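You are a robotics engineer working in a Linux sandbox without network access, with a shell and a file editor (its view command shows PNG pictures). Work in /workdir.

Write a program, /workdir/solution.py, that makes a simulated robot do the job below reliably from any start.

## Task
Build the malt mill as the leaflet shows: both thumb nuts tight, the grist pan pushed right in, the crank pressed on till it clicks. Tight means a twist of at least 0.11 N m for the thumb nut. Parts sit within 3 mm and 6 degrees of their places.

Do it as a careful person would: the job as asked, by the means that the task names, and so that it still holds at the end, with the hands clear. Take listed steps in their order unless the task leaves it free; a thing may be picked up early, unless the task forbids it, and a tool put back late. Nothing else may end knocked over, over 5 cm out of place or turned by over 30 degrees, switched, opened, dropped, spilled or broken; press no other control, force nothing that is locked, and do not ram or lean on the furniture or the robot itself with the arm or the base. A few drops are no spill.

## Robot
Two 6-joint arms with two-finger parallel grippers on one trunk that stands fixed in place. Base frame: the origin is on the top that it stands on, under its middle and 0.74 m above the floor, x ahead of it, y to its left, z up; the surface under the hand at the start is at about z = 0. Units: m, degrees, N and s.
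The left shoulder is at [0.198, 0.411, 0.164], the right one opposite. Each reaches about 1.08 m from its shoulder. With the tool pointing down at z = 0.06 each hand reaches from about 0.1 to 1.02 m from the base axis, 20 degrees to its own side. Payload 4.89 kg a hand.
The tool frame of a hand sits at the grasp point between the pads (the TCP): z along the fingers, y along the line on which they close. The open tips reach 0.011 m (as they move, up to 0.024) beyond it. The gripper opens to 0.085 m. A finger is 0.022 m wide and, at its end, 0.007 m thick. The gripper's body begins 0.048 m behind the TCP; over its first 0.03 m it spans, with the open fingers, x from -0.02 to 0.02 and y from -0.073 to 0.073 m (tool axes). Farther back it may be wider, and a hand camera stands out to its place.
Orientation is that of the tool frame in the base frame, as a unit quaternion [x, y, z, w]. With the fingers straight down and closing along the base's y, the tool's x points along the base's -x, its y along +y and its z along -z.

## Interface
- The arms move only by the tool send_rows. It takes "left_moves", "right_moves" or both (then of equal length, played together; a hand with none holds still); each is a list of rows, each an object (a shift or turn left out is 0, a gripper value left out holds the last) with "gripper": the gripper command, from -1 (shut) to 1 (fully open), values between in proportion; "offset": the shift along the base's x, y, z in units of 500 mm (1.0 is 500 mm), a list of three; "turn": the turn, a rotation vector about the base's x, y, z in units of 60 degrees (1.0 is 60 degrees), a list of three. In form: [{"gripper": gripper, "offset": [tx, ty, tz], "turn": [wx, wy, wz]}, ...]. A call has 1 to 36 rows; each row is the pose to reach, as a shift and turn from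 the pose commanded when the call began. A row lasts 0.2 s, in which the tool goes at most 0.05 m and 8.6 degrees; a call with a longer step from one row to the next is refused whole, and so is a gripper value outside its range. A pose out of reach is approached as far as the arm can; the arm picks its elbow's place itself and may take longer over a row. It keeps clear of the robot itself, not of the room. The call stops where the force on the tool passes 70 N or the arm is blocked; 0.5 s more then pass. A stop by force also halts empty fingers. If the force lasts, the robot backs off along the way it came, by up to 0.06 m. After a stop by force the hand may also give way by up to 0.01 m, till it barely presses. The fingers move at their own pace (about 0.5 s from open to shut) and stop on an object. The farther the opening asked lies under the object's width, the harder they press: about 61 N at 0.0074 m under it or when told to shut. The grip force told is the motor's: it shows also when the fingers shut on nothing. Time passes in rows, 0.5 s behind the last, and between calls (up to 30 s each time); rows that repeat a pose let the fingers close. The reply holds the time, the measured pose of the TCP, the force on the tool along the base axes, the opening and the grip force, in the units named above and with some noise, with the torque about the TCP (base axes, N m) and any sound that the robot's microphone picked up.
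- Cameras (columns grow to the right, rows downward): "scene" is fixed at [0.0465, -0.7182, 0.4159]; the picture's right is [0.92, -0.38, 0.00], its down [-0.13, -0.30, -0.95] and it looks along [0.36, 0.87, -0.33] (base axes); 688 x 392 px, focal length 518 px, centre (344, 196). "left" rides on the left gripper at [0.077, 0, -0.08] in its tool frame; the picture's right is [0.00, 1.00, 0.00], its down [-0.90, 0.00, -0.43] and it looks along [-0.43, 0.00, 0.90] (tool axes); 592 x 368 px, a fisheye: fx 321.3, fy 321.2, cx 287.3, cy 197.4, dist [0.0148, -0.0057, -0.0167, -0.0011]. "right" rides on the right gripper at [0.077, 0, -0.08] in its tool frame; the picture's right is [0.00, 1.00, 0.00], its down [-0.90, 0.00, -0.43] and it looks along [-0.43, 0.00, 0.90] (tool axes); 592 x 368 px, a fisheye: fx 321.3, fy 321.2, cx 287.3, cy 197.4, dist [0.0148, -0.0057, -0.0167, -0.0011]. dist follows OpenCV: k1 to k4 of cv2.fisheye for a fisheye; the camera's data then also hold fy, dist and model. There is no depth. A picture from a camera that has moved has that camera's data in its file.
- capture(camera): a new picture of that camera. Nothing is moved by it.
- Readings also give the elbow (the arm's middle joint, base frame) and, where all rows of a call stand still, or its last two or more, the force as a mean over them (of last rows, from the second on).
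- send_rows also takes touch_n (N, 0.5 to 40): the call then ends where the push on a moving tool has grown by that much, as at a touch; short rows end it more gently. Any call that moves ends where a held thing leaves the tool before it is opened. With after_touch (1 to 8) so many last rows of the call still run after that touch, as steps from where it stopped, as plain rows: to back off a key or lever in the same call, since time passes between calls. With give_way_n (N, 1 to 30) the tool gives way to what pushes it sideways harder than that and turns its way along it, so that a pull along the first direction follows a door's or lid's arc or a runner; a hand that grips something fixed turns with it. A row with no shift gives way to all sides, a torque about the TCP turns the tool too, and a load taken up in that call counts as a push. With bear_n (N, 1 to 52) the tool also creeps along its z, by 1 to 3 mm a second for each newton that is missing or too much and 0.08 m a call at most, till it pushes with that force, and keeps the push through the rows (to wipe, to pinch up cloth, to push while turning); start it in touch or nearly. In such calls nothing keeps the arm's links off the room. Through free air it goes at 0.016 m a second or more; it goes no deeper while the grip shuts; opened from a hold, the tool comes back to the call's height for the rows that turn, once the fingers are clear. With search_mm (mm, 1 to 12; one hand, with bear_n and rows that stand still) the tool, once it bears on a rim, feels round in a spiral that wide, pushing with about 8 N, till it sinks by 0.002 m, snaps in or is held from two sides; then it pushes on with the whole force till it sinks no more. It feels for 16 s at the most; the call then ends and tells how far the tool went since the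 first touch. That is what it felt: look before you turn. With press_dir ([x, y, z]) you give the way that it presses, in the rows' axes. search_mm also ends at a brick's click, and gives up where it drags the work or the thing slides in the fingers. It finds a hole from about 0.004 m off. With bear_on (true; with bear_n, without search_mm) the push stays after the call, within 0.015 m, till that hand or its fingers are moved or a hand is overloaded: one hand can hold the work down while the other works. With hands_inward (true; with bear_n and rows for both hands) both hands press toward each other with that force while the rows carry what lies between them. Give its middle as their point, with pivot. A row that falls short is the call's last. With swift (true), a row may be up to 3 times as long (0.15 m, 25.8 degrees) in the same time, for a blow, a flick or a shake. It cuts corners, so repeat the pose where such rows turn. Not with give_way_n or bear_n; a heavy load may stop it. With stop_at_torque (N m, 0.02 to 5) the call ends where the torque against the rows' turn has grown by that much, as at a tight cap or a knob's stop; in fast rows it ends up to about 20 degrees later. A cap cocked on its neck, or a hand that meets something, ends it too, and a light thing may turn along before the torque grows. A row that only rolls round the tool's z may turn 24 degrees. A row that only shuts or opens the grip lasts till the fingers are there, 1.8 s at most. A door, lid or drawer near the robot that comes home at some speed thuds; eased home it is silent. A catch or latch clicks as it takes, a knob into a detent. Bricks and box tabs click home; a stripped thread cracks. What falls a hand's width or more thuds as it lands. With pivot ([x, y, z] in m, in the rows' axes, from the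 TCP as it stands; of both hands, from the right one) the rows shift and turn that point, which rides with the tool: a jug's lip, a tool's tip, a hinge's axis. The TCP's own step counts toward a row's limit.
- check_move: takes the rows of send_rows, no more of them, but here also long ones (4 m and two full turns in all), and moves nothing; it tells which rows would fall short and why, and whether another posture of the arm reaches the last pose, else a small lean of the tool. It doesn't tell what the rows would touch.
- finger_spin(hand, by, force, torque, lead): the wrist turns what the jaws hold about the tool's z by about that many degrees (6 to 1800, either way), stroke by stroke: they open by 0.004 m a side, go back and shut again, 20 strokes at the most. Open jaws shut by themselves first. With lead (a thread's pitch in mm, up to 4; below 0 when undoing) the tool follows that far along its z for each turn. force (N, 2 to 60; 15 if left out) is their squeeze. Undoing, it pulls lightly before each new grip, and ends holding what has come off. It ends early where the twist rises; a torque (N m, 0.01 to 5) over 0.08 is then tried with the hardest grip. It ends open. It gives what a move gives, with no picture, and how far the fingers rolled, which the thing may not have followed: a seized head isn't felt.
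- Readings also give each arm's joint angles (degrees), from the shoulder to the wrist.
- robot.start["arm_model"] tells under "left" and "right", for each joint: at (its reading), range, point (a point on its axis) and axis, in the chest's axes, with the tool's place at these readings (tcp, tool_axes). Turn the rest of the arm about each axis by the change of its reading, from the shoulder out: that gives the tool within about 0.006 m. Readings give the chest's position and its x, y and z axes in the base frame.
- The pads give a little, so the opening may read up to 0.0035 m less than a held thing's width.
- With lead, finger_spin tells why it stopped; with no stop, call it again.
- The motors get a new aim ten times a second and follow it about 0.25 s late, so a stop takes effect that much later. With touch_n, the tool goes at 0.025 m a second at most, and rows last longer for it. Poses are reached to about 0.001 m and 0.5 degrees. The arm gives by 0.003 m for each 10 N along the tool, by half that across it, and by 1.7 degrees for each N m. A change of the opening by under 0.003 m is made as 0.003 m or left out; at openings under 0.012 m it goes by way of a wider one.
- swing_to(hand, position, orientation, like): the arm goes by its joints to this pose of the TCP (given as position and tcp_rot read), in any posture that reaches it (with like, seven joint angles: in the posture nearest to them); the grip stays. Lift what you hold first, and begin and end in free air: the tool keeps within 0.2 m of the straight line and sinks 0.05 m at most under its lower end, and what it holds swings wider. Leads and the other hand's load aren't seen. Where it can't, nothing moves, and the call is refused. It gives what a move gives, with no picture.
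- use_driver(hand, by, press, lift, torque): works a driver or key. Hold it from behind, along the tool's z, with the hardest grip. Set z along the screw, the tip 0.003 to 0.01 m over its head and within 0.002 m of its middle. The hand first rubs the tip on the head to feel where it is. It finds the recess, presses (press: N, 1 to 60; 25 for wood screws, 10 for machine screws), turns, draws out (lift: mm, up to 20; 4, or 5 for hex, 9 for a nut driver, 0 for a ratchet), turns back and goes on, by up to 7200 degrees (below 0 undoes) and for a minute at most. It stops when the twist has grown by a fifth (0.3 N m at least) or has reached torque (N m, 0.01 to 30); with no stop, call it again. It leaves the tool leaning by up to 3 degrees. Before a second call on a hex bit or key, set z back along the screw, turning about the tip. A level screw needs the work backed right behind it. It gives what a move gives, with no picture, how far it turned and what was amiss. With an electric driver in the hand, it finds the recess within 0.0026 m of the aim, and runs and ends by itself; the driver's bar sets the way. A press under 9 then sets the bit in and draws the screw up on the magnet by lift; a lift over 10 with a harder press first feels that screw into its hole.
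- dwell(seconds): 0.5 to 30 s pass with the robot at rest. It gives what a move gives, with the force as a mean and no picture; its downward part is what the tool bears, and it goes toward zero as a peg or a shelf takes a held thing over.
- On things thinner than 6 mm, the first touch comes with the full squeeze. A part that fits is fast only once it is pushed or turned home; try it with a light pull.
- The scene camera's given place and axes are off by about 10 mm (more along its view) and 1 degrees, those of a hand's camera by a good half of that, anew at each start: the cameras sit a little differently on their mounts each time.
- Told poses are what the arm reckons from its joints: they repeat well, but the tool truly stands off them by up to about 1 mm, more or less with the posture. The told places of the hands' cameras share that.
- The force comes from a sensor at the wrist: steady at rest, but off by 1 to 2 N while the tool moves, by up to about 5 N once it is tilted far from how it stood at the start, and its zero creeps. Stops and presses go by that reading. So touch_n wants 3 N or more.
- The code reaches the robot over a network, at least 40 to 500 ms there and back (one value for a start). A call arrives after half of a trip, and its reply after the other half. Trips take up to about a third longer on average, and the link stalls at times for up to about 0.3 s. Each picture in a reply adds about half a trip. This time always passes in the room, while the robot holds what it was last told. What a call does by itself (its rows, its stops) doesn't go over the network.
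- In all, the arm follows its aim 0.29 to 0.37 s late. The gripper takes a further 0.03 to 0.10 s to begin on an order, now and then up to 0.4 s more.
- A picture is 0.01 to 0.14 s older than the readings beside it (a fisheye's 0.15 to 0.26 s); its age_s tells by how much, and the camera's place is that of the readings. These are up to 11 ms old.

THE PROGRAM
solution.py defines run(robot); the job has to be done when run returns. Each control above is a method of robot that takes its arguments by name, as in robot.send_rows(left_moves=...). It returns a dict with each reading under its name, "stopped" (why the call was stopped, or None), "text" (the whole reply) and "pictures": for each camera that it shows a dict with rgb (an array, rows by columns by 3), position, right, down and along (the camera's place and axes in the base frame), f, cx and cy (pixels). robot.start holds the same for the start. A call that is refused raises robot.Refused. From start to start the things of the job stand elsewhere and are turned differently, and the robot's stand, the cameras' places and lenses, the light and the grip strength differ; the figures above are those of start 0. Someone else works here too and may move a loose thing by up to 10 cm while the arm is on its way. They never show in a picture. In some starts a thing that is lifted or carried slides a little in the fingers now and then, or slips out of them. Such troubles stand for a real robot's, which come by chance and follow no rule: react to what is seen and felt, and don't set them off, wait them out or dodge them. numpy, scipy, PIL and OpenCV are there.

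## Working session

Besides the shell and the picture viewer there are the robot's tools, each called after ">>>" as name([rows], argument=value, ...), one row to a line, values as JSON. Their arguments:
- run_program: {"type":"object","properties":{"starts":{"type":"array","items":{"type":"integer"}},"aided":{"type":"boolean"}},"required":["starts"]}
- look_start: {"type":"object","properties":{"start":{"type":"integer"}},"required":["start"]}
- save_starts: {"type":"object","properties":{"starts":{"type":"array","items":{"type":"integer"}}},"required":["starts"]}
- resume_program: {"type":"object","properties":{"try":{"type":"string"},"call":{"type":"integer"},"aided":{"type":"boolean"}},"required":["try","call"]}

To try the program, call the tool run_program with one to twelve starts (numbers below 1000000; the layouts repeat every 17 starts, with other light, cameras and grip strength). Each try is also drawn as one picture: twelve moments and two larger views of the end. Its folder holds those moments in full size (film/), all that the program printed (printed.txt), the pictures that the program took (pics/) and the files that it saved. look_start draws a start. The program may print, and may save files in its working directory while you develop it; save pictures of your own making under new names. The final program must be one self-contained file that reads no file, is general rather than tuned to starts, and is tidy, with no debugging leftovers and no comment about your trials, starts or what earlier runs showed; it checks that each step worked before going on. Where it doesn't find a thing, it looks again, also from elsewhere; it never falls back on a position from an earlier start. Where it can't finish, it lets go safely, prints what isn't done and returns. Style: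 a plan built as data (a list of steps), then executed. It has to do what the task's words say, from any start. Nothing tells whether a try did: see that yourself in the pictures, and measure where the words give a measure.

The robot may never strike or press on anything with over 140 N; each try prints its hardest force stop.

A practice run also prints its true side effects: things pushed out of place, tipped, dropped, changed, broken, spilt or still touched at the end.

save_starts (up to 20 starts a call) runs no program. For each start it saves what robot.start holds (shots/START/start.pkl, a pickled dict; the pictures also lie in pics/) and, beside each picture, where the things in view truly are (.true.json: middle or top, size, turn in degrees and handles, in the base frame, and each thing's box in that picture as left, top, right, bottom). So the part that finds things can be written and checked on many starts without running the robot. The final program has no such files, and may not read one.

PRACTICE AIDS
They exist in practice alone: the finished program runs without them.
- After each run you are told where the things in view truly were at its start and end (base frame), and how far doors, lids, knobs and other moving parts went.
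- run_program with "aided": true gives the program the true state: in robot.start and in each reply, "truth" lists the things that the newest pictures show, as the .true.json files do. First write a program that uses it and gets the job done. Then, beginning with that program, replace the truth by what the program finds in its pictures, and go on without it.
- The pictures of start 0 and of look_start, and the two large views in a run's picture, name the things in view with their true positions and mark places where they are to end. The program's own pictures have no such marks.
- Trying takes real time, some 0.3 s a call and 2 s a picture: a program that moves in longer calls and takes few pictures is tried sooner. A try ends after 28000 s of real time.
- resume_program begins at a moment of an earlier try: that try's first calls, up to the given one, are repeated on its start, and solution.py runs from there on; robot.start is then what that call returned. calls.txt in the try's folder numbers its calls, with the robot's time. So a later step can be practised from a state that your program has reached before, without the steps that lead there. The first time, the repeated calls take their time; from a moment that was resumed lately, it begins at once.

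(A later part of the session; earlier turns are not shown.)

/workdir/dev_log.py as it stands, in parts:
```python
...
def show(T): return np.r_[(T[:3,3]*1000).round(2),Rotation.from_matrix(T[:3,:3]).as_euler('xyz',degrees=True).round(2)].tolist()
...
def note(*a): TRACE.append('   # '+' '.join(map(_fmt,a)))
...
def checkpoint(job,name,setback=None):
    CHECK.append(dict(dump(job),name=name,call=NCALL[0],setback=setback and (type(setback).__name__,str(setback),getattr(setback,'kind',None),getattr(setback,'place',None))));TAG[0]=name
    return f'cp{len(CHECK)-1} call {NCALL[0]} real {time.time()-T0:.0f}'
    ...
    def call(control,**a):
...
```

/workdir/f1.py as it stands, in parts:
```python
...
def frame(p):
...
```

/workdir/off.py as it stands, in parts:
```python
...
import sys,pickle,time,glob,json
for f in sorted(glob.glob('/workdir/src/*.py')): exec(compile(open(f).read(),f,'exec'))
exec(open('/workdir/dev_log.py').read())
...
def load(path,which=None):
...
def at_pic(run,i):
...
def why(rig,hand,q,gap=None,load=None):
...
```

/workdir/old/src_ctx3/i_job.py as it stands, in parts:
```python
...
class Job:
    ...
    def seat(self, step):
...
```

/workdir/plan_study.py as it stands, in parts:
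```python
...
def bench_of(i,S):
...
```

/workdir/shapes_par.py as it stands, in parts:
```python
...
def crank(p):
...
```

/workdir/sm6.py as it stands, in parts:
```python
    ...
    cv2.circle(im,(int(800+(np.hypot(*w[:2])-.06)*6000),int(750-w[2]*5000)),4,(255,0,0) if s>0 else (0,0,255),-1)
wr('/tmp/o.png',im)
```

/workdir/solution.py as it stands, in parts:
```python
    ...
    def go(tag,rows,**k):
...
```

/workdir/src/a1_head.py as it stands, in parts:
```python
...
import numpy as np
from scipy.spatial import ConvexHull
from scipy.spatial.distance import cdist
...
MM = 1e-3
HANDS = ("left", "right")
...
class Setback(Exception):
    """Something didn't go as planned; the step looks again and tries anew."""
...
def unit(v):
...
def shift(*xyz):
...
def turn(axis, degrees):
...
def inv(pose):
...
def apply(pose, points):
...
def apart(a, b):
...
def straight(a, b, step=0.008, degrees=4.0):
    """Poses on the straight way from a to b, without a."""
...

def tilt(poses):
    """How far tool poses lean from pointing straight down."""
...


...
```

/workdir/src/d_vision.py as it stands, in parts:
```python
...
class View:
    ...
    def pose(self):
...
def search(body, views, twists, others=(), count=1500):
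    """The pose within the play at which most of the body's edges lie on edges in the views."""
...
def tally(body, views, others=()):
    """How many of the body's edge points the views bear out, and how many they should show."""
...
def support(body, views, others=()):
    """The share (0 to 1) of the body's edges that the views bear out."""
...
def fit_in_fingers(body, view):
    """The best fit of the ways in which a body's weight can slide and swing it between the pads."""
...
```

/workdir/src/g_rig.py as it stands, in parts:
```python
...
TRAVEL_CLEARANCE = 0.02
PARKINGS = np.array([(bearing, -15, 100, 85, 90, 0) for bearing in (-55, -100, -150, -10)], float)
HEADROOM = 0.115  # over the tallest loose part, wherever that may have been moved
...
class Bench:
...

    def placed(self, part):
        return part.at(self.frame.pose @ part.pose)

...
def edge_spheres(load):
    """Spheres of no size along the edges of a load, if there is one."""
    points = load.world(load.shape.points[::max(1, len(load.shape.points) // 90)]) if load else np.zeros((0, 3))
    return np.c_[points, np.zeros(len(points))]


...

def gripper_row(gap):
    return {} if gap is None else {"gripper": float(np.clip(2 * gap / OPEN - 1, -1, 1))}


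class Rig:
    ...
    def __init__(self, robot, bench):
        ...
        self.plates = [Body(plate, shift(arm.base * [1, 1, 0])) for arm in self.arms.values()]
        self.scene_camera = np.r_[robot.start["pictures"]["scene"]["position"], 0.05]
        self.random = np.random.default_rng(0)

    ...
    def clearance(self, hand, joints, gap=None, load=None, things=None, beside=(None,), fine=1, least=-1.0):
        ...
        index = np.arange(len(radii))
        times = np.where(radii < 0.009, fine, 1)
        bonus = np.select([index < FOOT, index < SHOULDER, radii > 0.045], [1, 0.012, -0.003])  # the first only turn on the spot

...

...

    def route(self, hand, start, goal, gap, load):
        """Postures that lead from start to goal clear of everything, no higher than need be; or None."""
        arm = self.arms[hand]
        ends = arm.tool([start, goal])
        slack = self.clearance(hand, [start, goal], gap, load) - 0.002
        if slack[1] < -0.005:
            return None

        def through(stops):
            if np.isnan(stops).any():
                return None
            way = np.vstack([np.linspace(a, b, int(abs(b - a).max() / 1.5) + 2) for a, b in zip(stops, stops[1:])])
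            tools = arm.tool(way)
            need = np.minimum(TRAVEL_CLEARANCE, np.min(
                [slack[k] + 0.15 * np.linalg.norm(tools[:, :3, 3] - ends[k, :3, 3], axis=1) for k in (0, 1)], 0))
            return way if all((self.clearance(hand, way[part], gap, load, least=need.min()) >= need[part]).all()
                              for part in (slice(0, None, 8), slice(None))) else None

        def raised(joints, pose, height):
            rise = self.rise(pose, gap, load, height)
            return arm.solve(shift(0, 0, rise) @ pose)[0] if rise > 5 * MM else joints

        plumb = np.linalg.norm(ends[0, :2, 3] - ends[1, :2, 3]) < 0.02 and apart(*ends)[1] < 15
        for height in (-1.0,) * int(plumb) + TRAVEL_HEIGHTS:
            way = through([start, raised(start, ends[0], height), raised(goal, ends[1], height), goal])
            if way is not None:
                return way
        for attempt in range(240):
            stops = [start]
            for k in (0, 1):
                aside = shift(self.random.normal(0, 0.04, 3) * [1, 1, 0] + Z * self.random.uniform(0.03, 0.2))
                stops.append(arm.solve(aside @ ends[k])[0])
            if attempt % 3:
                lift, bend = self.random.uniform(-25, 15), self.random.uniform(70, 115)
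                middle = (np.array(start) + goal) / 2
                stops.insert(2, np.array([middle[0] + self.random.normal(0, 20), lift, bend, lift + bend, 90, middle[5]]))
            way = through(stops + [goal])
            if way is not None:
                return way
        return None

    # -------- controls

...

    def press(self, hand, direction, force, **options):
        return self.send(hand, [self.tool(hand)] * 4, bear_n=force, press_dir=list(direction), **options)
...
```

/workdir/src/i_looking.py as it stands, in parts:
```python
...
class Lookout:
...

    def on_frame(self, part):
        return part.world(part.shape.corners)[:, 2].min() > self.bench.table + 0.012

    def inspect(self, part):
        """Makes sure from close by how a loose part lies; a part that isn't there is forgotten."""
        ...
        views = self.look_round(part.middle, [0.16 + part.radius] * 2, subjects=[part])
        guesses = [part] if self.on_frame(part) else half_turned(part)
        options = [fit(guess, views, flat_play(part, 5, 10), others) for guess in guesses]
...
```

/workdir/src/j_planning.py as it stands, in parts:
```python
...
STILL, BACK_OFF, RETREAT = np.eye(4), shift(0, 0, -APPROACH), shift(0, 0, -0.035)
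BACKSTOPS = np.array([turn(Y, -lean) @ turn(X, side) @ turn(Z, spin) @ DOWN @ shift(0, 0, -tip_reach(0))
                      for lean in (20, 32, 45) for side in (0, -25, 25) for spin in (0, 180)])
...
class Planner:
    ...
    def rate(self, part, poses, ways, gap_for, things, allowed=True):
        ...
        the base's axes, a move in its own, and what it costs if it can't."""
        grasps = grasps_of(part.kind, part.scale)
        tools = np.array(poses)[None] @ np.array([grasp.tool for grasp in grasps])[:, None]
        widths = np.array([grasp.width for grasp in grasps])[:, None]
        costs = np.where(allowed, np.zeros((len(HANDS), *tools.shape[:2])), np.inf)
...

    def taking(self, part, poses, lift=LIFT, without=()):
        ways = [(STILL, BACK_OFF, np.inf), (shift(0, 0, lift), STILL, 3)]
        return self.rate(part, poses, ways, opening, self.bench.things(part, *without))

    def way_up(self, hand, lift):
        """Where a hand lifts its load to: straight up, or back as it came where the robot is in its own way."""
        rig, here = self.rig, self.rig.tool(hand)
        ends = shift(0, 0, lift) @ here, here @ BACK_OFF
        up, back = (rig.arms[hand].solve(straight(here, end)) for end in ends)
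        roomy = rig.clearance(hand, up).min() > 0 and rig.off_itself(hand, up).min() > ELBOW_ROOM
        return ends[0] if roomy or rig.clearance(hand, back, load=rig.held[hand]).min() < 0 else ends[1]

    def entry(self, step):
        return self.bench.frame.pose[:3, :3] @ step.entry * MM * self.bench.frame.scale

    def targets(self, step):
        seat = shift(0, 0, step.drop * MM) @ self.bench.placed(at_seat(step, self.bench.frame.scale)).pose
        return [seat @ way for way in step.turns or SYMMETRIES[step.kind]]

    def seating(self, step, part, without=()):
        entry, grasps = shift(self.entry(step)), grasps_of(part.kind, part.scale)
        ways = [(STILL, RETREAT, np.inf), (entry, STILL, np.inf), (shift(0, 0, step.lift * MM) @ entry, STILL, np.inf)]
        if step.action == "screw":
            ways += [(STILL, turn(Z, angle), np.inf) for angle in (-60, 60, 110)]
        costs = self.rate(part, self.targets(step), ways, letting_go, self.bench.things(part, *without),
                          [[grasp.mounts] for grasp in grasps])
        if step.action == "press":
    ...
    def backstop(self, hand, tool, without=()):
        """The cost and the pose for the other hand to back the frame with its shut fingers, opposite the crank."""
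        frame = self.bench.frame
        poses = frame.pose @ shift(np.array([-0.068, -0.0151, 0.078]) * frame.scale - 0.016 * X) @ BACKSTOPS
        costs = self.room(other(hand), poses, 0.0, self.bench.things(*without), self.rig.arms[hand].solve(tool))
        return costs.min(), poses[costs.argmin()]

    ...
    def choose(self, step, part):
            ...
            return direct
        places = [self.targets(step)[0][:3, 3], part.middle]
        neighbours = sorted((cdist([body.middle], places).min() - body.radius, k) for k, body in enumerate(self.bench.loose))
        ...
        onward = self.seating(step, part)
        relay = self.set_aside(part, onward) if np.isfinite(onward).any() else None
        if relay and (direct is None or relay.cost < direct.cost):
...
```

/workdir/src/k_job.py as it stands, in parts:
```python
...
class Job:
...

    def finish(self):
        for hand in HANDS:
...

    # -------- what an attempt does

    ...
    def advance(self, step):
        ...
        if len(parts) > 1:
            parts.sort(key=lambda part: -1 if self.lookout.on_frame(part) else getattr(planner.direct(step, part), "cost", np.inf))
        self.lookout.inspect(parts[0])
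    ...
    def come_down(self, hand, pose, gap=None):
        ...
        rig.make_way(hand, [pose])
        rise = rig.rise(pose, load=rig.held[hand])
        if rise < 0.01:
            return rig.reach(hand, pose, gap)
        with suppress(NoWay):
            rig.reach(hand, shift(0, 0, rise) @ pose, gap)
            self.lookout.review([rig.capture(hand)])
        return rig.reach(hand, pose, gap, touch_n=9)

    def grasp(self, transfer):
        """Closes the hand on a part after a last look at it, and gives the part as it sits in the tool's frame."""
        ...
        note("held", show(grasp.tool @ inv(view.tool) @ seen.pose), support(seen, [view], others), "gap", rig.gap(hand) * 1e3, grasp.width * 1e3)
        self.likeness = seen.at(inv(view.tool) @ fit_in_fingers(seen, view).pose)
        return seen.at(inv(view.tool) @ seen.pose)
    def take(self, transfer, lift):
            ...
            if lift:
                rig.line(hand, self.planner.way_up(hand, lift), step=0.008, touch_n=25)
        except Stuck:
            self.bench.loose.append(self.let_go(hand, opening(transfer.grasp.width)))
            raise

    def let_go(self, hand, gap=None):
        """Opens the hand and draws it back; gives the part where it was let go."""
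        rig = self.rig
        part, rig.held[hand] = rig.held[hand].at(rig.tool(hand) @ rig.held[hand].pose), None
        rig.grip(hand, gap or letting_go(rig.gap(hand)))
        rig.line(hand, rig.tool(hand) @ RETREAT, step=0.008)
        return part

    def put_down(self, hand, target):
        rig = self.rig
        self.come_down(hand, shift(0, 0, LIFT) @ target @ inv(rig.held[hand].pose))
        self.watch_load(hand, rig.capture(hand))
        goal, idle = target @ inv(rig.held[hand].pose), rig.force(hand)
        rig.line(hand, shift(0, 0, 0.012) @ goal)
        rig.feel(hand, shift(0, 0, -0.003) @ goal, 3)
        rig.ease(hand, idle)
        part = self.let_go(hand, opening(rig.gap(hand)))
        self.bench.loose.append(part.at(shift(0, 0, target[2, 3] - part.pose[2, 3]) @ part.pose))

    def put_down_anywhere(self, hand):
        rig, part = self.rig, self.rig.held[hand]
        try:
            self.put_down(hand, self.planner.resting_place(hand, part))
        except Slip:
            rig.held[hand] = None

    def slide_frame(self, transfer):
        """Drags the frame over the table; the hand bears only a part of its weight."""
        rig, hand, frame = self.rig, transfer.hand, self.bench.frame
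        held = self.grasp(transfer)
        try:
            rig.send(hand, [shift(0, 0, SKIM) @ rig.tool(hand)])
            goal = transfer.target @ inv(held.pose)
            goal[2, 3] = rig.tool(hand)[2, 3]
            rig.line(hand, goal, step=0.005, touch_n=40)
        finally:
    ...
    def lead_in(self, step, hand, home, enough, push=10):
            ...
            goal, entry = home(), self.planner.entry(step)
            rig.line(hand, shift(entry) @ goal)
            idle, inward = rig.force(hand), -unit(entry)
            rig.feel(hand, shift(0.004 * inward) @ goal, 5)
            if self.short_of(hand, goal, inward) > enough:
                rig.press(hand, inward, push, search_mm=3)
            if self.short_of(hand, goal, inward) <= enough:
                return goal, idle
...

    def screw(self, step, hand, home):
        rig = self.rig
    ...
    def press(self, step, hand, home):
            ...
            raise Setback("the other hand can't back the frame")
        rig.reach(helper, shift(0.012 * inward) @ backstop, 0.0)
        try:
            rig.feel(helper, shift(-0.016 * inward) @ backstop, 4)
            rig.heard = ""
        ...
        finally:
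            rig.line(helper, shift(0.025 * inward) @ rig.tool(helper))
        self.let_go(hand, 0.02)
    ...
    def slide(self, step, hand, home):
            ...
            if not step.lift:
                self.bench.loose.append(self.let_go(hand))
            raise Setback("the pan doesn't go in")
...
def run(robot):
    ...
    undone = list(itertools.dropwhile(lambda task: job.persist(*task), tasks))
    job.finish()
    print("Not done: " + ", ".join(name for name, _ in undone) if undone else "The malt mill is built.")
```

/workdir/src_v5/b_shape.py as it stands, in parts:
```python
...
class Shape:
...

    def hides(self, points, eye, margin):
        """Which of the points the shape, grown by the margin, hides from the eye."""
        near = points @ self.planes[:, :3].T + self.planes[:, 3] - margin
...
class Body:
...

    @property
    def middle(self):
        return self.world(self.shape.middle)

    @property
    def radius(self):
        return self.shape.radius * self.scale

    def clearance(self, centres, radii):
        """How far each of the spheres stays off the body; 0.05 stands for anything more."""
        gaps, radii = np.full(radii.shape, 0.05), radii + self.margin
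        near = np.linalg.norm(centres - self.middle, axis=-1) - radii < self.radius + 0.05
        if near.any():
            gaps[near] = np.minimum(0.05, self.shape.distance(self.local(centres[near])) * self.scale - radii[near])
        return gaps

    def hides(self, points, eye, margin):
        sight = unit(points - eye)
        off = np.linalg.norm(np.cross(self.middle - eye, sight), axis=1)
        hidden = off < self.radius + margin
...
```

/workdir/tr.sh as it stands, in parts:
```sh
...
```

```bash
cd /workdir && ./tr.sh 020_start5 "cp5 " "cp6 " 150 | grep -B1 "# held\|# load\|# seen" | grep capture; cat > /tmp/a.py <<'EOF'
import sys;sys.path.insert(0,'/workdir')
from off import *
import re
t=open('runs/020_start5/trace.txt').read();t=t[t.index('cp5 '):];i=int(re.search(r'\[(\d+)\]\n   # held',t)[1])
D,rig,V=load('020_start5',range(i-1,i+3));ims=[]
for v in V[i-1:i+3]:
    im=v.image.astype(np.uint8).copy();im[np.isfinite(v.robot_depth)]//=np.uint8([2,1,2]);ims.append(im)
wr('/tmp/o.png',np.vstack([np.hstack(ims[:2]),np.hstack(ims[2:])]))
j=at_pic('020_start5',i);b=min(j.bench.loose,key=lambda b:np.linalg.norm(b.middle-V[i].tool[:3,3]))
print(i,b.middle,V[i].eye,tally(b,[V[i]]),[(o.kind,tally(b,[V[i]],[o])[1]) for o in j.bench.fixtures])
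EOF
python3 /tmp/a.py
```

```text
160 capture right [61]
163 capture right [62]
166 capture right [63]
168 capture right [64]
175 capture right [65]
182 capture right [66]
62 [0.08136929 0.04605967 0.00788508] [0.05972098 0.00488137 0.14137383] (np.float64(2.9087199403736266), np.float64(87.26543810076814)) [('mast', np.float64(0.0)), ('leaflet', np.float64(87.26543810076814)), ('cradle', np.float64(87.26543810076814))]
```

View /tmp/o.png

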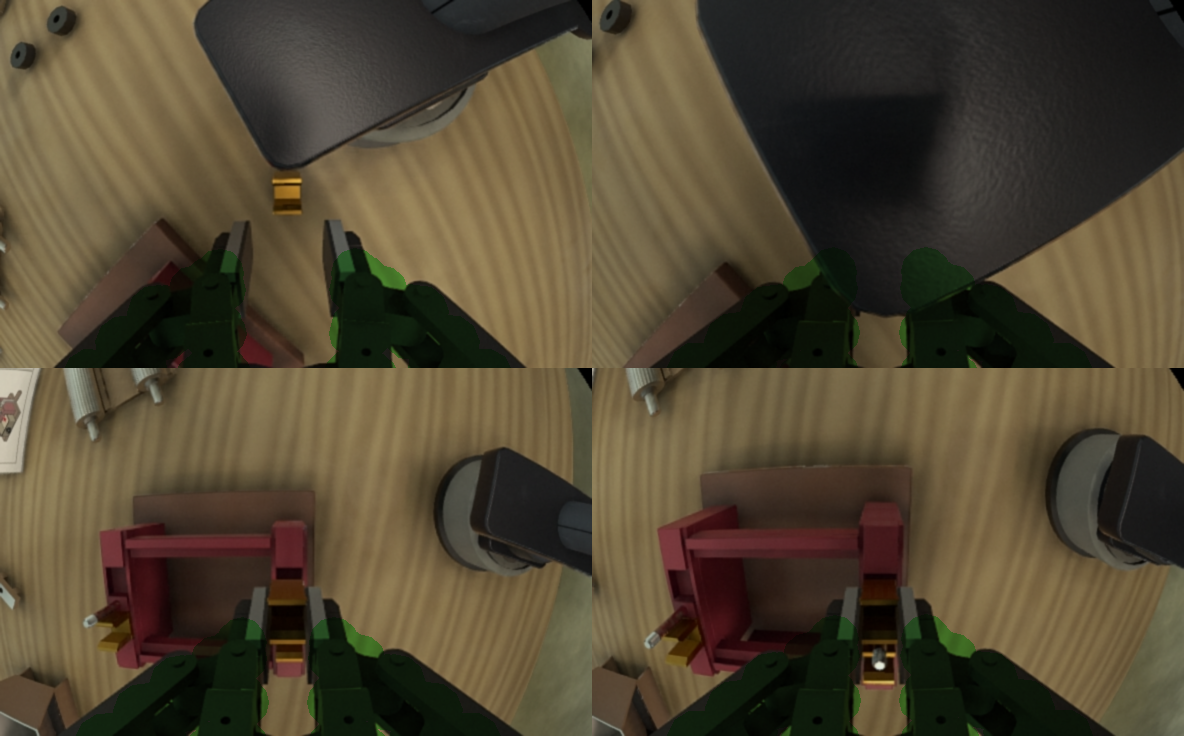

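```bash
cd /workdir && grep -h "^41[0-9] capture" runs/020_start3/trace.txt; cat > /tmp/a.py <<'EOF'
import sys;sys.path.insert(0,'/workdir')
from off import *
for run,i,p in(('020_start3',146,[75.3,-235.2,27.2]),('020_start9',153,[199.7,-508.5,41.2])):
    j=at_pic(run,i);r=j.rig;T=r.tool('left');print(show(T),tilt(T));T[:3,3]=np.array(p)*MM
    print(why(r,'left',r.arms['left'].solve(T),.037),r.off_itself('left',r.arms['left'].solve(T)))
    c,rad=r.arm_spheres('left',r.arms['left'].solve(T),BULK);c=c[0];d=np.linalg.norm(c-[.06,-.42,.062],axis=1)-rad-.091;k=np.argsort(d)[:3];print(k-(len(rad)-len(BULK)),d[k].round(3),c[k].round(3),rad[k])
    g=MAST.clearance(c,rad);k=g.argmin();print('mast',k,g[k],c[k])
print(BULK.round(3).tolist())
EOF
python3 /tmp/a.py; grep -n "def mast_shape" -A10 src/c_parts.py; grep -n '"crank"' -A4 src/c_parts.py | head -20; grep -n "RESTS = " -B22 -A14 src/*.py | cut -d- -f3- | cut -c1-170
```

```text
411 capture left [144]
414 capture left [145]
417 capture left [146]
419 capture left [147]
[59.4, -226.1, 134.0, 179.58, -60.09, 150.37] 60.090184792206855
q[66, 58, 57, 60, 60, 20] self:1@0 table:10@0 crank12:21@134 [0.00131259]
[6 2 1] [0.001 0.016 0.033] [[ 0.11  -0.311  0.066]
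 [ 0.079 -0.295  0.046]
 [ 0.068 -0.279  0.036]] [0.028 0.02  0.02 ]
mast 18 0.03675054390503407 [0.07123335 0.03089242 0.39130961]
[204.7, -497.6, 73.4, -179.98, 20.29, 64.61] 20.29452389170009
q[69, 65, 40, 119, 76, -44] self:4@0 table:17@0 crank13:4@96 mast14:11@18 18:23@96 [0.00448209]
[2 6 1] [0.004 0.009 0.013] [[ 0.16  -0.475  0.077]
 [ 0.168 -0.463  0.114]
 [ 0.165 -0.485  0.058]] [0.02  0.028 0.02 ]
mast 18 0.011413645572586895 [0.05419019 0.0071486  0.34435369]
[[0.0, -0.033, 0.003, 0.02], [0.0, -0.042, -0.018, 0.02], [0.0, -0.05, -0.038, 0.02], [0.0, 0.033, 0.003, 0.02], [0.0, 0.042, -0.018, 0.02], [0.0, 0.05, -0.038, 0.02], [0.0, -0.048, -0.078, 0.028], [0.0, 0.0, -0.078, 0.028], [0.0, 0.048, -0.078, 0.028], [0.0, 0.0, -0.112, 0.045], [0.0, 0.0, -0.145, 0.045], [0.082, 0.0, -0.09, 0.028], [0.04, 0.0, -0.093, 0.028], [-0.003, 0.0, -0.097, 0.028], [-0.045, 0.0, -0.1, 0.028]]
58:def mast_shape():
59-    return Shape([lathe(2, [(-15, 54), (85, 54)], sides=12), box((-105, 74), (-31, 31), (85, 108)),
60-                  np.vstack([circle(2, 100, 28, (-5, 0), 8), circle(2, 1200, 34, (-215, 0), 8)])], step=50)
61-
62-
63-SHAFT_END = lathe(0, [(66.8, 4), (93, 4)], sides=16)
64-SHAPES = {"frame": frame_shape(), "bearing": bearing_shape(), "idle roller": roller_shape(),
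65-          "drive roller": roller_shape(SHAFT_END), "keeper bar": bar_shape(), "thumb nut": nut_shape(),
66-          "crank": crank_shape(), "hopper": hopper_shape(), "pan": pan_shape(), "leaflet": leaflet_shape()}
67-
68-COUNTS = {"hopper": 1, "pan": 1, "crank": 1, "drive roller": 1, "idle roller": 1, "keeper bar": 2, "bearing": 4, "thumb nut": 2}
66:          "crank": crank_shape(), "hopper": hopper_shape(), "pan": pan_shape(), "leaflet": leaflet_shape()}
67-
68:COUNTS = {"hopper": 1, "pan": 1, "crank": 1, "drive roller": 1, "idle roller": 1, "keeper bar": 2, "bearing": 4, "thumb nut": 2}
69-CRADLE = Shape([box((-39, 39), (-54, 54), (-20.5, -9.5))], step=20)
70-DRIVE_SHAFT = Shape([SHAFT_END], step=1.0)
71-
72-
--
100:         Rest("crank", 90), Rest("crank", -90),
101-         Rest("hopper", period=180), Rest("hopper", 0, 90, flips=1), Rest("hopper", 105.8, flips=1),
102-         Rest("hopper", 180, period=180, flips=2),
103-         Rest("pan"), Rest("pan", 0, 90, flips=1), Rest("pan", 0, -90, flips=1), Rest("pan", -90, flips=1),
104-         Rest("pan", 180, flips=2)]


@dataclass(frozen=True)
class Rest:
    """A way for a part to lie: turned about its x and y, on a support of that height (mm). It looks the same
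    again after a turn by the period, and takes so many flips to stand as it is mounted. It is rare if the part
    has a support of its own elsewhere."""
    kind: str
    about_x: float = 0
    about_y: float = 0
    period: float = 360
    flips: int = 0
    support: float = 0
    rare: bool = False

    def body(self, place, yaw, scale):
        shape, lying = SHAPES[self.kind], turn(X, self.about_x) @ turn(Y, self.about_y)
        height = (self.support * MM - apply(lying, shape.corners)[:, 2].min()) * scale
        middle = apply(lying, shape.middle) * scale
        return Body(shape, shift(place) @ turn(Z, yaw) @ shift(-middle[0], -middle[1], height) @ lying, scale, self.kind)


src/c_parts.py:93:RESTS = [Rest("frame"), Rest("leaflet"),
         Rest("bearing", period=180), Rest("bearing", 90, flips=1), Rest("bearing", 0, 90, flips=1),
         Rest("bearing", 180, period=180, flips=2),
         Rest("idle roller", period=180, rare=True), Rest("idle roller", period=180, support=6),
         Rest("drive roller", rare=True), Rest("drive roller", support=6),
         Rest("keeper bar", period=180), Rest("keeper bar", 0, 90, flips=1), Rest("keeper bar", 180, period=180, flips=2),
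         Rest("thumb nut", period=1), Rest("thumb nut", 90, flips=1), Rest("thumb nut", 180, period=1, flips=2),
         Rest("crank", 90), Rest("crank", -90),
         Rest("hopper", period=180), Rest("hopper", 0, 90, flips=1), Rest("hopper", 105.8, flips=1),
         Rest("hopper", 180, period=180, flips=2),
         Rest("pan"), Rest("pan", 0, 90, flips=1), Rest("pan", 0, -90, flips=1), Rest("pan", -90, flips=1),
         Rest("pan", 180, flips=2)]
```

```bash
cd /workdir && cp -r src src_v6 && cat > e_.py <<'EOF'
from sub import sub
def cut(file,a,b,new):
    s=open('src/'+file).read();i=s.index(a);j=s.index(b,i);open('src/'+file,'w').write(s[:i]+new+s[j:])
sub('a1_head.py','from scipy.spatial import ConvexHull','from scipy.sparse.csgraph import dijkstra\nfrom scipy.spatial import ConvexHull')
sub('a1_head.py','''def tilt(poses):''','''def along(stops, step=0.008, degrees=4.0):
    """Poses on the straight ways from stop to stop, without the first stop."""
    return np.vstack([straight(a, b, step, degrees) for a, b in zip(stops, stops[1:])])


def tilt(poses):'''.replace('along(','by_way_of('))
sub('c_parts.py','DRIVE_SHAFT = Shape([SHAFT_END], step=1.0)\n','')
sub('b_shape.py','''    def hides(self, points, eye, margin):
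        sight = unit(points - eye)''','''    @property
    def edge_points(self):
        return self.world(self.shape.points[::max(1, len(self.shape.points) // 90)])

    def grazes(self, poses, others, margin):
        """Whether the body comes within the margin of one of the others at one of the poses."""
        moves = poses @ inv(self.pose)
        swept = np.vstack([apply(move, self.edge_points) for move in moves])
        for other in others:
            gap = other.clearance(swept, np.zeros(len(swept))).min()
            if margin < gap < 0.05:
                met = np.vstack([apply(inv(move), other.edge_points) for move in moves])
                gap = self.clearance(met, np.zeros(len(met))).min()
            if gap <= margin:
                return True
        return False

    def hides(self, points, eye, margin):
        sight = unit(points - eye)''')
sub('g_rig.py','''    points = load.world(load.shape.points[::max(1, len(load.shape.points) // 90)]) if load else np.zeros((0, 3))
    return np.c_[points, np.zeros(len(points))]''','''    return np.insert(load.edge_points, 3, 0, 1) if load else np.zeros((0, 4))''')
sub('g_rig.py','''PARKINGS = np.array([(bearing, -15, 100, 85, 90, 0) for bearing in (-55, -100, -150, -10)], float)''',
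'''PARKINGS = np.array([*((bearing, -15, 100, 85, 90, 0) for bearing in (-55, -100, -150)),
                     *((bearing, -20, 62, 42, 90, 0) for bearing in (-15, 25))], float)''')
sub('g_rig.py','times = np.where(radii < 0.009, fine, 1)','times = np.where(radii < 0.005, fine, 1)')
sub('g_rig.py','''        self.scene_camera =''','''        foot = Shape([lathe(2, [(-15, 76), (230, 76)], sides=12)], step=50)
        self.feet = [Body(foot, plate.pose) for plate in self.plates]
        self.scene_camera =''')
cut('g_rig.py','    def route(','    # -------- controls','''    def route(self, hand, start, goal, gap, load):
        """Postures that lead from start to goal clear of everything, no higher than need be; or None."""
        arm = self.arms[hand]
        ends = arm.tool([start, goal])
        slack = self.clearance(hand, [start, goal], gap, load) - 0.002
        if slack[1] < -0.005:
            return None

        def through(stops, room=TRAVEL_CLEARANCE):
            if np.isnan(stops).any():
                return None
            way = np.vstack([np.linspace(a, b, int(abs(b - a).max() / 1.5) + 2) for a, b in zip(stops, stops[1:])])
            tools = arm.tool(way)
            need = np.minimum(room, np.min(
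                [slack[k] + 0.15 * np.linalg.norm(tools[:, :3, 3] - ends[k, :3, 3], axis=1) for k in (0, 1)], 0))
            return way if all((self.clearance(hand, way[part], gap, load, least=need.min()) >= need[part]).all()
                              for part in (slice(0, None, 8), slice(None))) else None

        def raised(joints, pose, height):
            rise = self.rise(pose, gap, load, height)
            return arm.solve(shift(0, 0, rise) @ pose)[0] if rise > 5 * MM else joints

        def ways():
            if np.linalg.norm(ends[0, :2, 3] - ends[1, :2, 3]) < 0.035 and apart(*ends)[1] < 15:
                yield through([start, goal], 0.004)
            for height in TRAVEL_HEIGHTS:
                yield through([start, raised(start, ends[0], height), raised(goal, ends[1], height), goal])
            for room in (TRAVEL_CLEARANCE, 0.01):
                stops = self.random_postures(hand, start, goal, gap, load)
                stops = np.vstack([start, goal, stops[self.clearance(hand, stops, gap, load, least=room / 2) > 0]])
                yield detour(stops, partial(through, room=room))

        return next((way for way in ways() if way is not None), None)

    def random_postures(self, hand, start, goal, gap, load):
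        """Postures with the tool somewhere over either end of a way, and others high up between them."""
        arm, uniform = self.arms[hand], self.random.uniform
        over = np.repeat(arm.tool([start, goal]), 30, 0)
        over[:, :3, 3] += uniform((-0.07, -0.07, 0.02), (0.07, 0.07, 0.25), (len(over), 3))
        least, most = np.minimum(start, goal) - 25, np.maximum(start, goal) + 25
        high = uniform((least[0], -35, 25, -30, 90, least[5]), (most[0], 55, 140, 30, 90, most[5]), (400, 6))
        high[:, 3] += high[:, 1] + high[:, 2]
        *_, centre, tools = arm.chain(high)
        sound = (abs(arm.solve(tools) - high).max(1) < 1) & (np.linalg.norm((centre - arm.base)[:, :2], axis=1) > 0.2)
        return np.vstack([arm.solve(over), high[sound & (self.rise(tools, gap, load) == 0)]])

''')
sub('g_rig.py','''def gripper_row(gap):''','''def detour(stops, through):
    """The shortest way from the first posture to the second by legs between the stops that are free; or None."""
    weighted = stops * [1, 1, 0.7, 0.3, 0.3, 0.15]
    lengths, free = cdist(weighted, weighted) ** 1.2, set()
    lengths[lengths > np.sort(lengths)[:, :16].max(1, keepdims=True)] = 0
    for _ in range(500):
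        before = dijkstra(lengths, directed=False, indices=1, return_predecessors=True)[1]
        path = [0]
        while before[path[-1]] >= 0:
            path.append(before[path[-1]])
        if len(path) == 1:
            break
        for a, b in zip(path, path[1:]):
            if (a, b) not in free and through(stops[[a, b]]) is None:
                lengths[a, b] = lengths[b, a] = 0
                break
            free.add((a, b))
        else:
            return through(stops[path])
    return None


def gripper_row(gap):''')
# planner
sub('j_planning.py','''BACKSTOPS =''','''COMPASS = np.array([turn(Z, angle)[:3, 0] for angle in range(0, 360, 30)])
BACKSTOPS =''')
cut('j_planning.py','    def taking(','    def entry(','''    def taking(self, part, poses, lift=LIFT, without=()):
        things, ways = self.bench.things(part, *without), [(STILL, BACK_OFF, np.inf), (shift(0, 0, lift), STILL, 3)]
        eyes = (grips(part, poses) @ CAMERA)[..., :3, 3]
        blind = np.any([body.hides(eyes.reshape(-1, 3), part.at(poses[0]).middle, 0.002) for body in things], 0)
        return self.rate(part, poses, ways, opening, things) + 1.5 * blind.reshape(eyes.shape[:2])

    def way_up(self, hand, lift):
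        """The poses by which a hand lifts its load; close to the robot's body it first skims away from that."""
        rig, here, load = self.rig, self.rig.tool(hand), self.rig.held[hand]

        def room(way):
            joints = rig.arms[hand].solve(way)
            if rig.clearance(hand, joints).min() < -0.002:
                return -1.0
            return np.minimum(ELBOW_ROOM, rig.off_itself(hand, joints, load)).mean()

        ways = [straight(here, shift(0, 0, lift) @ here)]
        if room(ways[0]) < 0.99 * ELBOW_ROOM:
            skims = [by_way_of([here, shift(aside + 0.006 * Z) @ here, shift(aside + lift * Z) @ here])
                     for aside in np.r_[0.05 * COMPASS, 0.025 * COMPASS]]
            ways += [way for way in skims if not load.grazes(way @ load.pose, self.bench.things(), 0.002)]
        return max(ways, key=room)

''')
sub('j_planning.py','''@dataclass
class Transfer:''','''def grips(part, poses):
    """Tool poses (grasps x poses) for a part at each of the poses."""
    return np.array(poses)[None] @ np.array([grasp.tool for grasp in grasps_of(part.kind, part.scale)])[:, None]


def fewest(bodies, suffice):
    """Those of the bodies, the first ones preferred, that are needed to suffice; none if all of them don't."""
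    if not suffice(bodies):
        return []
    for body in reversed(bodies):
        rest = [kept for kept in bodies if kept is not body]
        bodies = rest if rest and suffice(rest) else bodies
    return bodies


@dataclass
class Transfer:''')
sub('j_planning.py','''        grasps = grasps_of(part.kind, part.scale)
        tools = np.array(poses)[None] @ np.array([grasp.tool for grasp in grasps])[:, None]
        widths = np.array([grasp.width for grasp in grasps])[:, None]''','''        tools = grips(part, poses)
        widths = np.array([grasp.width for grasp in grasps_of(part.kind, part.scale)])[:, None]''')
sub('j_planning.py','''    def seating(self, step, part, without=()):''','''    def has_way(self, step, target, without):
        """Whether the part itself gets to a target past all that stands round the mill, and can swing there."""
        seated, entry = self.bench.placed(at_seat(step, self.bench.frame.scale)), shift(self.entry(step)) @ target
        swing = [seated.pose, seated.pose @ inv(target) @ seated.pose] if step.turns else []
        around = [body for body in self.bench.loose + self.bench.fixtures + self.rig.feet if body not in without]
        return not seated.grazes(by_way_of([shift(0, 0, step.lift * MM) @ entry, entry, target, *swing], 0.02, 12), around, 0.004)

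    def seating(self, step, part, without=()):''')
sub('j_planning.py','''        costs = self.rate(part, self.targets(step), ways, letting_go, self.bench.things(part, *without),
                          [[grasp.mounts] for grasp in grasps])''','''        allowed = np.outer([grasp.mounts for grasp in grasps],
                           [self.has_way(step, target, [part, *without]) for target in self.targets(step)])
        costs = self.rate(part, self.targets(step), ways, letting_go, self.bench.things(part, *without), allowed)''')
sub('j_planning.py','''        costs = self.room(other(hand), poses, 0.0, self.bench.things(*without), self.rig.arms[hand].solve(tool))
        return costs.min(), poses[costs.argmin()]''','''        ready = shift(-0.01 * frame.pose[:3, 0]) @ poses
        costs = np.maximum(*(self.room(other(hand), way, 0.0, self.bench.things(*without), self.rig.arms[hand].solve(tool))
                             for way in (poses, ready)))
        return costs.min(), ready[costs.argmin()]''')
sub('j_planning.py','''"""The cost and the pose for the other hand to back the frame with its shut fingers, opposite the crank."""''',
'''"""The cost for the other hand to back the frame opposite the crank, and the pose from which it feels for it."""''')
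cut('j_planning.py','        places = [self.targets(step)[0][:3, 3], part.middle]','        relay = self.set_aside(part, onward)','''        there = part.at(self.targets(step)[0]).middle
        places = [there, there + self.entry(step), part.middle]
        neighbours = sorted((cdist([body.middle], places).min() - body.radius, k) for k, body in enumerate(self.bench.loose))
        neighbours = [self.bench.loose[k] for gap, k in neighbours if gap < 0.14 and self.bench.loose[k] is not part][:6]
        onward, blockers = self.seating(step, part), []
        if np.isinf(onward).all():
            loose = [body for body in self.bench.loose if body is not part]
            blockers = fewest(loose, lambda without: np.isfinite(self.seating(step, part, without)).any())
        elif direct is None:
            blockers = fewest(neighbours, partial(self.direct, step, part))
        for aside in filter(None, (self.set_aside(body, away_from=places) for body in blockers)):
            return aside
''')
# job
cut('k_job.py','        rise = rig.rise(pose, load=rig.held[hand])','        return rig.reach(hand, pose, gap, touch_n=9)','''        rise = rig.rise(pose, load=rig.held[hand])
        if rise < 0.01:
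            return rig.reach(hand, pose, gap)
        above = [shift(aside + rise * Z) @ pose for aside in (0 * X, *0.03 * COMPASS)]
        room = np.minimum(0.015, rig.clearance(hand, rig.arms[hand].solve(above), gap, rig.held[hand]))
        with suppress(NoWay):
            rig.reach(hand, above[room.argmax()], gap)
            self.lookout.review([rig.capture(hand)])
''')
sub('k_job.py','''        self.likeness = seen.at(inv(view.tool) @ fit_in_fingers(seen, view).pose)''','''        likeness = fit_in_fingers(seen, view) if support(seen, [view], others) > 0.5 * least_support(part.kind) else seen
        self.likeness = seen.at(inv(view.tool) @ likeness.pose)''')
sub('k_job.py','''rig.line(hand, self.planner.way_up(hand, lift), step=0.008, touch_n=25)
        except Stuck:
            self.bench.loose.append(self.let_go(hand, opening(transfer.grasp.width)))
            raise''','''rig.follow(hand, self.planner.way_up(hand, lift), touch_n=25)
        except Stuck:
            self.leave(hand, opening(transfer.grasp.width))
            raise''')
cut('k_job.py','    def let_go(','    def slide_frame(','''    def let_go(self, hand, gap=None):
        rig = self.rig
        rig.held[hand] = None
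        rig.grip(hand, gap or letting_go(rig.gap(hand)))
        rig.line(hand, rig.tool(hand) @ RETREAT, step=0.008)

    def leave(self, hand, gap=None):
        """Lets a part go where it is, to be taken again later."""
        held = self.rig.held[hand]
        self.bench.loose.append(held.at(self.rig.tool(hand) @ held.pose))
        self.let_go(hand, gap)

    def put_down(self, hand, target):
        rig, held = self.rig, self.rig.held[hand]
        self.come_down(hand, shift(0, 0, LIFT) @ target @ inv(held.pose))
        self.watch_load(hand, rig.capture(hand))
        goal, idle = target @ inv(held.pose), rig.force(hand)
        rig.line(hand, shift(0, 0, 0.012) @ goal, touch_n=9)
        rig.feel(hand, shift(0, 0, -0.003) @ goal, 3)
        rig.ease(hand, idle)
        held.pose = inv(rig.tool(hand)) @ target
        self.leave(hand, opening(rig.gap(hand)))

    def put_down_anywhere(self, hand):
        rig, held = self.rig, self.rig.held[hand]
        target = self.planner.resting_place(hand, held)
        try:
            self.put_down(hand, target)
        except Slip:
            rig.held[hand] = None
        except Setback:
            self.planner.failed.append((hand, target @ inv(held.pose)))
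            raise

''')
sub('k_job.py','''            rig.line(hand, shift(entry) @ goal)
            idle, inward = rig.force(hand), -unit(entry)''','''            rig.line(hand, shift(entry) @ goal, touch_n=9)
            idle, inward = rig.force(hand), -unit(entry)''')
cut('k_job.py','    def screw(','    def press(','''    def start_thread(self, step, hand, home):
        """Gives the nut a quarter turn under a light push, till it withstands a light pull; then lets it go.
        Gives the tool's pose with the nut in its seat."""
        rig = self.rig
        for attempt in range(4):
            goal, idle = self.lead_in(step, hand, home, 9 * MM, 6)
            if attempt:
                rig.press(hand, -Z, 6, search_mm=2)
                rig.ease(hand, idle)
            quarter = [rig.tool(hand) @ turn(Z, angle) for angle in (0, 0, *range(0, 91, 15))]
            rig.send(hand, quarter, bear_n=5, press_dir=list(-Z))
            started = rig.tool(hand)
            rig.send(hand, [shift(0, 0, 0.004) @ started])
            if rig.tool(hand)[2, 3] < started[2, 3] + 0.8 * MM:
                rig.grip(hand, rig.gap(hand) + 0.009)
                for _ in range(2):
                    rig.line(hand, started @ turn(Z, -90))
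                return goal
            rig.line(hand, shift(0, 0, 0.01) @ started)
            rig.line(hand, shift(0, 0, 0.01) @ started @ turn(Z, -90))
        raise Setback("the nut doesn't take the thread")

    def screw(self, step, hand, home):
        rig, goal = self.rig, self.start_thread(step, hand, home)
        nut, rig.held[hand] = rig.held[hand], None
        for _ in range(12):
            reply = rig.call("finger_spin", hand=hand, by=360, force=15, torque=NUT_TORQUE, lead=NUT_PITCH)
            if reply["stopped"]:
                break
        note("nut", self.short_of(hand, goal, -Z) * 1e3, reply["stopped"])
        rig.line(hand, rig.tool(hand) @ RETREAT, step=0.008)
        if "torque" not in str(reply["stopped"]):
            self.bench.loose.append(nut.at(shift(0, 0, 0.005) @ goal @ nut.pose))
            raise Setback(f"the nut didn't come tight: {reply['stopped'] or 'it keeps turning'}")

''')
sub('k_job.py','''        rig.reach(helper, shift(0.012 * inward) @ backstop, 0.0)
        try:
            rig.feel(helper, shift(-0.016 * inward) @ backstop, 4)''','''        rig.reach(helper, backstop, 0.0)
        try:
            rig.feel(helper, shift(-0.026 * inward) @ backstop, 4)''')
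sub('k_job.py','''            self.short_of(hand, goal, inward)
            rig.ease(hand, idle)
            if "snap"''','''            note("pressed", force, self.short_of(hand, goal, inward) * 1e3, rig.heard)
            rig.ease(hand, idle)
            if "snap"''')
sub('k_job.py','''            rig.line(helper, shift(0.025 * inward) @ rig.tool(helper))''','''            rig.line(helper, backstop)''')
sub('k_job.py','''                self.bench.loose.append(self.let_go(hand))''','''                self.leave(hand)''')
cut('k_job.py','    def finish(self):','    # -------- what an attempt does','''    def stand_clear(self):
        self.recover(None)
        for hand in HANDS:
            self.rig.park(hand)
        return all(map(self.rig.parked, HANDS))

''')
sub('k_job.py','''    job.finish()
''','''    job.persist("standing clear", job.stand_clear)
''')
EOF
python3 e_.py; cat >> sub.py <<'EOF'
def cut(file,a,b,new):
    s=open('/workdir/src/'+file).read();i=s.index(a);j=s.index(b,i);open('/workdir/src/'+file,'w').write(s[:i]+new+s[j:])
EOF
sed -i "s/CHECK.append(dict(dump(job),name=name,/CHECK.append(dict(dump(job),state={k:v for k,v in job.rig.state.items() if k not in('pictures','truth','text','arm_model')},failed=list(job.planner.failed),name=name,/" dev_log.py; ./dev.sh ''; grep -n "class Body" -B1 src/b_shape.py
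(python3 plan_study.py 9 14 5 0 1 2 3 4 6 > /tmp/p1.txt 2>&1 &  python3 plan_study.py 13 7 8 10 11 12 15 16 > /tmp/p2.txt 2>&1; wait); cat /tmp/p1.txt /tmp/p2.txt
```

```text
104-@dataclass(eq=False)
105:class Body:
Still running in the background as job /tmp/bash_jobs.1000/f5892e151fa9 (pid 3949).
```

```bash
cat /tmp/p1.txt /tmp/p2.txt
```

```text
(no output)
```

```bash
kill -- -$(cat /tmp/bash_jobs.1000/f5892e151fa9/pid); cd /workdir; cat > /tmp/a.py <<'EOF'
import sys;sys.path.insert(0,'/workdir')
from plan_study import *
S=pickle.load(open(f'/workdir/shots/1/start.pkl','rb'))
class R: start=S
bench=bench_of(1,S);rig=Rig(R,bench);P=Planner(rig,bench);bench.loose=[]
for step in PLAN:
    t=time.time();p=at_seat(step,bench.frame.scale);c=P.seating(step,p);print(step.name,c.min().round(1),[P.has_way(step,T,[]) for T in P.targets(step)][:6],round(time.time()-t,1))
    if step.final: bench.mounted[step.name]=p
EOF
python3 /tmp/a.py
```

```text
rear left bearing 0.8 [True, True] 0.3
rear right bearing 0.8 [True, True] 0.3
front left bearing 0.8 [True, True] 0.2
front right bearing 0.8 [True, True] 0.3
idle roller 0.7 [True, True, True, True, True, True] 0.1
drive roller 2.5 [True] 0.1
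left keeper bar 0.4 [True, True] 0.4
right keeper bar 0.4 [True, True] 0.4
left thumb nut 0.4 [True, True, True, True, True, True] 0.3
right thumb nut 0.4 [True, True, True, True, True, True] 0.2
crank 1.1 [True, True, True, True, True, True] 1.1
hopper 0.3 [True, True] 0.1
grist pan into the frame's mouth 0.7 [True] 0.2
grist pan right in 2.2 [True] 0.1
```

```bash
cd /workdir; cat > /tmp/a.py <<'EOF'
import sys;sys.path.insert(0,'/workdir')
from plan_study import *
S=pickle.load(open(f'/workdir/shots/1/start.pkl','rb'))
class R: start=S
bench=bench_of(1,S);rig=Rig(R,bench);P=Planner(rig,bench);bench.loose=[]
t=time.time();print(P.strain(bench.frame),time.time()-t)
for step in PLAN:
    p=at_seat(step,bench.frame.scale);c=P.seating(step,p);G=grasps_of(step.kind,p.scale)
    rest=[r for r in RESTS if r.kind==step.kind and not r.rare][0];c[:,tilt(rest.body((0,0,0),0,1.).pose@np.array([g.tool for g in G]))>MOST_TILT]=np.inf
    h,g,k=np.unravel_index(c.argmin(),c.shape);T=P.targets(step)[k]@G[g].tool
    print(step.name,c.min().round(1),tilt(T).round(),why(rig,HANDS[h],rig.arms[HANDS[h]].solve(T),letting_go(G[g].width)))
    if step.final: bench.mounted[step.name]=p
print(np.flatnonzero(rig.arm_spheres('left',PARKINGS[:1],hand_spheres(.02))[1]<.005))
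EOF
python3 /tmp/a.py
```

```text
inf 1.457123041152954
rear left bearing 0.8 0.0 q[40, 17, 105, 121, 90, 6] frame0:9@56
rear right bearing 0.8 0.0 q[52, 23, 96, 119, 90, 18] frame0:9@56
front left bearing 0.8 0.0 q[41, 13, 110, 122, 90, 7] frame0:9@84 bearing1:11@84
front right bearing 0.8 0.0 q[53, 19, 101, 120, 90, 19] frame0:9@44 bearing2:11@44
idle roller 0.7 14.0 q[38, 3, 127, 134, 103, -19] frame0:6@84
drive roller 2.5 31.0 q[51, 6, 127, 135, 121, -5] frame0:2@44 idle roller5:4@96
left keeper bar 0.4 0.0 q[35, 7, 115, 122, 90, -21] bearing1:9@96 bearing3:9@44 idle roller5:15@96 drive roller6:15@56
right keeper bar 0.4 0.0 q[28, -10, 131, 121, 90, -28] bearing2:9@90 bearing4:9@44 idle roller5:15@84 drive roller6:15@44
left thumb nut 0.4 0.0 q[35, 6, 113, 119, 90, -21] frame0:12@90 bearing1:19@84 bearing3:19@44 idle roller5:23@96 drive roller6:23@56 keeper bar7:9@44
right thumb nut 0.4 0.0 q[28, -11, 129, 118, 90, -28] frame0:12@50 bearing2:19@84 bearing4:19@44 idle roller5:23@84 drive roller6:23@44 keeper bar8:9@44
crank inf 0.0 q[55, 26, 95, 121, 90, -159] frame0:-2@109 bearing2:3@103 bearing4:7@103 idle roller5:9@113 drive roller6:9@86 keeper bar8:-1@104 thumb nut10:-11@109
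hopper 0.3 0.0 q[42, 11, 101, 113, 90, 8] thumb nut9:24@44
grist pan into the frame's mouth 0.7 8.0 q[51, 9, 130, 146, 92, 17] hopper12:16@134
grist pan right in 2.2 30.0 q[53, 17, 136, 182, 99, 17] frame0:17@56 hopper12:10@134
[ 44  45  46  47  48  49  50  51  52  53  54  55  56  57  58  59  60  61
  84  85  86  87  88  89  90  91  92  93  94  95  96  97  98  99 100 101]
```

```bash
cd /workdir && cat > e_.py <<'EOF'
from sub import sub,cut
sub('g_rig.py','times = np.where(radii < 0.005, fine, 1)','times = np.where(radii < 0.009, fine, 1)')
cut('i_looking.py','    def on_frame(','    def inspect(','')
sub('g_rig.py','''    def placed(self, part):''','''    def on_frame(self, part):
        return part.world(part.shape.corners)[:, 2].min() > self.table + 0.012

    def placed(self, part):''')
sub('j_planning.py','''        things, ways = self.bench.things(part, *without), [(STILL, BACK_OFF, np.inf), (shift(0, 0, lift), STILL, 3)]
''','''        ways = [(STILL, BACK_OFF, np.inf), (shift(0, 0, lift), STILL, 3)]
        margin = 0.0 if self.bench.on_frame(part.at(poses[0])) else 0.0025
        things = [body if body.kind == "cradle" else replace(body, margin=margin) for body in self.bench.things(part, *without)]
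''')
EOF
python3 e_.py; sed -i 's/self\.on_frame(/bench.on_frame(/g' src/i_looking.py; sed -i 's/self\.lookout\.on_frame(/bench.on_frame(/g' src/k_job.py; grep -n on_frame src/*.py | cut -c1-120
(timeout 500 python3 plan_study.py 9 14 5 0 1 2 3 4 6 > /tmp/p1.txt 2>&1 &  timeout 500 python3 plan_study.py 13 7 8 10 11 12 15 16 > /tmp/p2.txt 2>&1; wait); cat /tmp/p1.txt /tmp/p2.txt
```

```text
src/g_rig.py:30:    def on_frame(self, part):
src/i_looking.py:186:        guesses = [part] if bench.on_frame(part) else half_turned(part)
src/i_looking.py:189:        if not bench.on_frame(part) and (part.pose[2, 2] < 0.9 or max(shares) < 0.4):
src/j_planning.py:87:        margin = 0.0 if self.bench.on_frame(part.at(poses[0])) else 0.0025
src/k_job.py:82:            parts.sort(key=lambda part: -1 if bench.on_frame(part) else getattr(planner.direct(step, par
9: strain inf MOVE [0. 0.] -15 c0.5 -> 2.6 [17s] l0.8 r0.8 l1.2 r4.2 l1.2 l3.0 r0.8 r0.8 l3.5 (thumb nut aside l5.4) r0.8 (crank aside l12.3) r3.9 l0.5 r1.2 r4.2 [54s]
14: strain 3.2 [17s] r0.8 r0.9 l1.1 r1.9 r1.2 l3.2 r1.9 (keeper bar aside l19.2) l0.8 l0.9 l0.9 l4.4 l0.5 (pan aside l6.7) l2.6 r6.2 [52s]
5: strain 2.6 [19s] r0.8 r1.0 r3.9 (bearing aside r10.4) l1.8 l1.2 l3.0 l0.8 r2.7 r0.8 r0.8 l4.3 l0.5 (pan aside l3.1) r1.4 r4.1 [52s]
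0: strain 13.5 MOVE [ -0. -25.] 0 c0.5 -> 2.6 [34s] l1.0 r1.8 r2.0 l2.2 l1.2 l3.0 l0.9 l1.7 r0.8 r0.8 r4.0 r0.5 l1.3 r4.0 [59s]
1: strain 2.5 [17s] l0.7 r0.8 r0.9 l1.7 l1.2 l2.9 l0.8 r1.7 l0.8 r2.7 r3.8 l0.5 r1.1 l3.9 [46s]
2: strain 2.6 [14s] r0.8 r0.8 l0.9 r1.7 l1.2 r3.0 l0.8 l1.6 r0.8 r0.8 (hopper aside l0.5) l4.0 l0.6 l1.3 l4.1 [43s]
3: strain inf MOVE [ 25. -50.] 15 c0.5 -> 2.5 [22s] r0.7 r0.8 l0.9 r1.0 l1.1 r2.9 r0.8 r1.3 l0.9 (thumb nut aside r3.8) r0.8 r3.8 r0.5 r1.0 r4.6 [56s]
4: strain 2.6 [21s] r0.7 r1.0 r1.2 r1.9 l1.2 l2.9 l0.8 r0.8 l0.8 l1.1 r3.8 l0.5 r1.5 r5.0 [52s]
6: strain inf MOVE [0. 0.] 15 c0.5 -> 2.7 [20s] l0.9 r1.6 l3.9 l4.6 l1.2 l3.0 r0.8 r1.4 r0.8 l0.9 l4.1 r0.5 r1.2 r6.1 [46s]
13: strain 2.5 [15s] l0.8 l0.8 r2.0 r2.0 l1.1 l2.9 l0.8 l1.7 l0.8 none r2.8 r0.5 l3.4 l4.3 [37s]
7: strain inf (bearing aside) (bearing aside) MOVE [75. 25.] 0 c0.5 -> 2.7 [117s] l0.8 r1.1 l1.3 l7.9 l1.2 r3.1 r0.8 r0.8 l1.0 (thumb nut aside l3.2) l1.0 r5.3 r0.5 l1.6 l4.7 [143s]
8: strain 2.5 [19s] r0.7 l0.8 l1.5 r2.0 r1.1 l2.9 r1.1 r3.9 l1.0 l4.5 r3.8 l0.5 l1.0 l3.8 [46s]
10: strain inf MOVE [-0.  0.] 15 c0.5 -> 2.5 [21s] r0.8 r0.8 l2.1 r3.3 l1.2 l2.9 l0.8 l5.5 r0.8 r0.8 (hopper aside l0.5) r3.8 l0.5 r4.6 r4.0 [54s]
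11: strain 2.7 [16s] l0.9 l0.9 l0.9 l1.3 r1.2 r3.1 r0.9 l1.3 l0.9 l0.9 r3.8 l0.6 l1.8 r4.2 [42s]
12: strain 3.1 [19s] l0.8 r0.8 r0.8 l1.4 l1.2 r3.1 r0.9 r1.9 l0.9 (thumb nut aside r3.0) l0.9 l4.2 r0.5 l1.7 l5.9 [55s]
15: strain inf MOVE [0. 0.] 15 c0.5 -> 2.6 [21s] r0.7 l0.9 l0.9 r1.1 l1.3 l2.9 r1.0 r1.9 l0.8 l0.8 (hopper aside l0.5) l4.0 r0.5 l1.6 r4.4 [59s]
16: strain 2.5 [18s] l0.7 l0.7 r0.7 l0.8 r1.1 r3.2 l0.8 l0.9 l0.9 l2.6 r4.0 l0.5 l1.1 l3.9 [35s]
```

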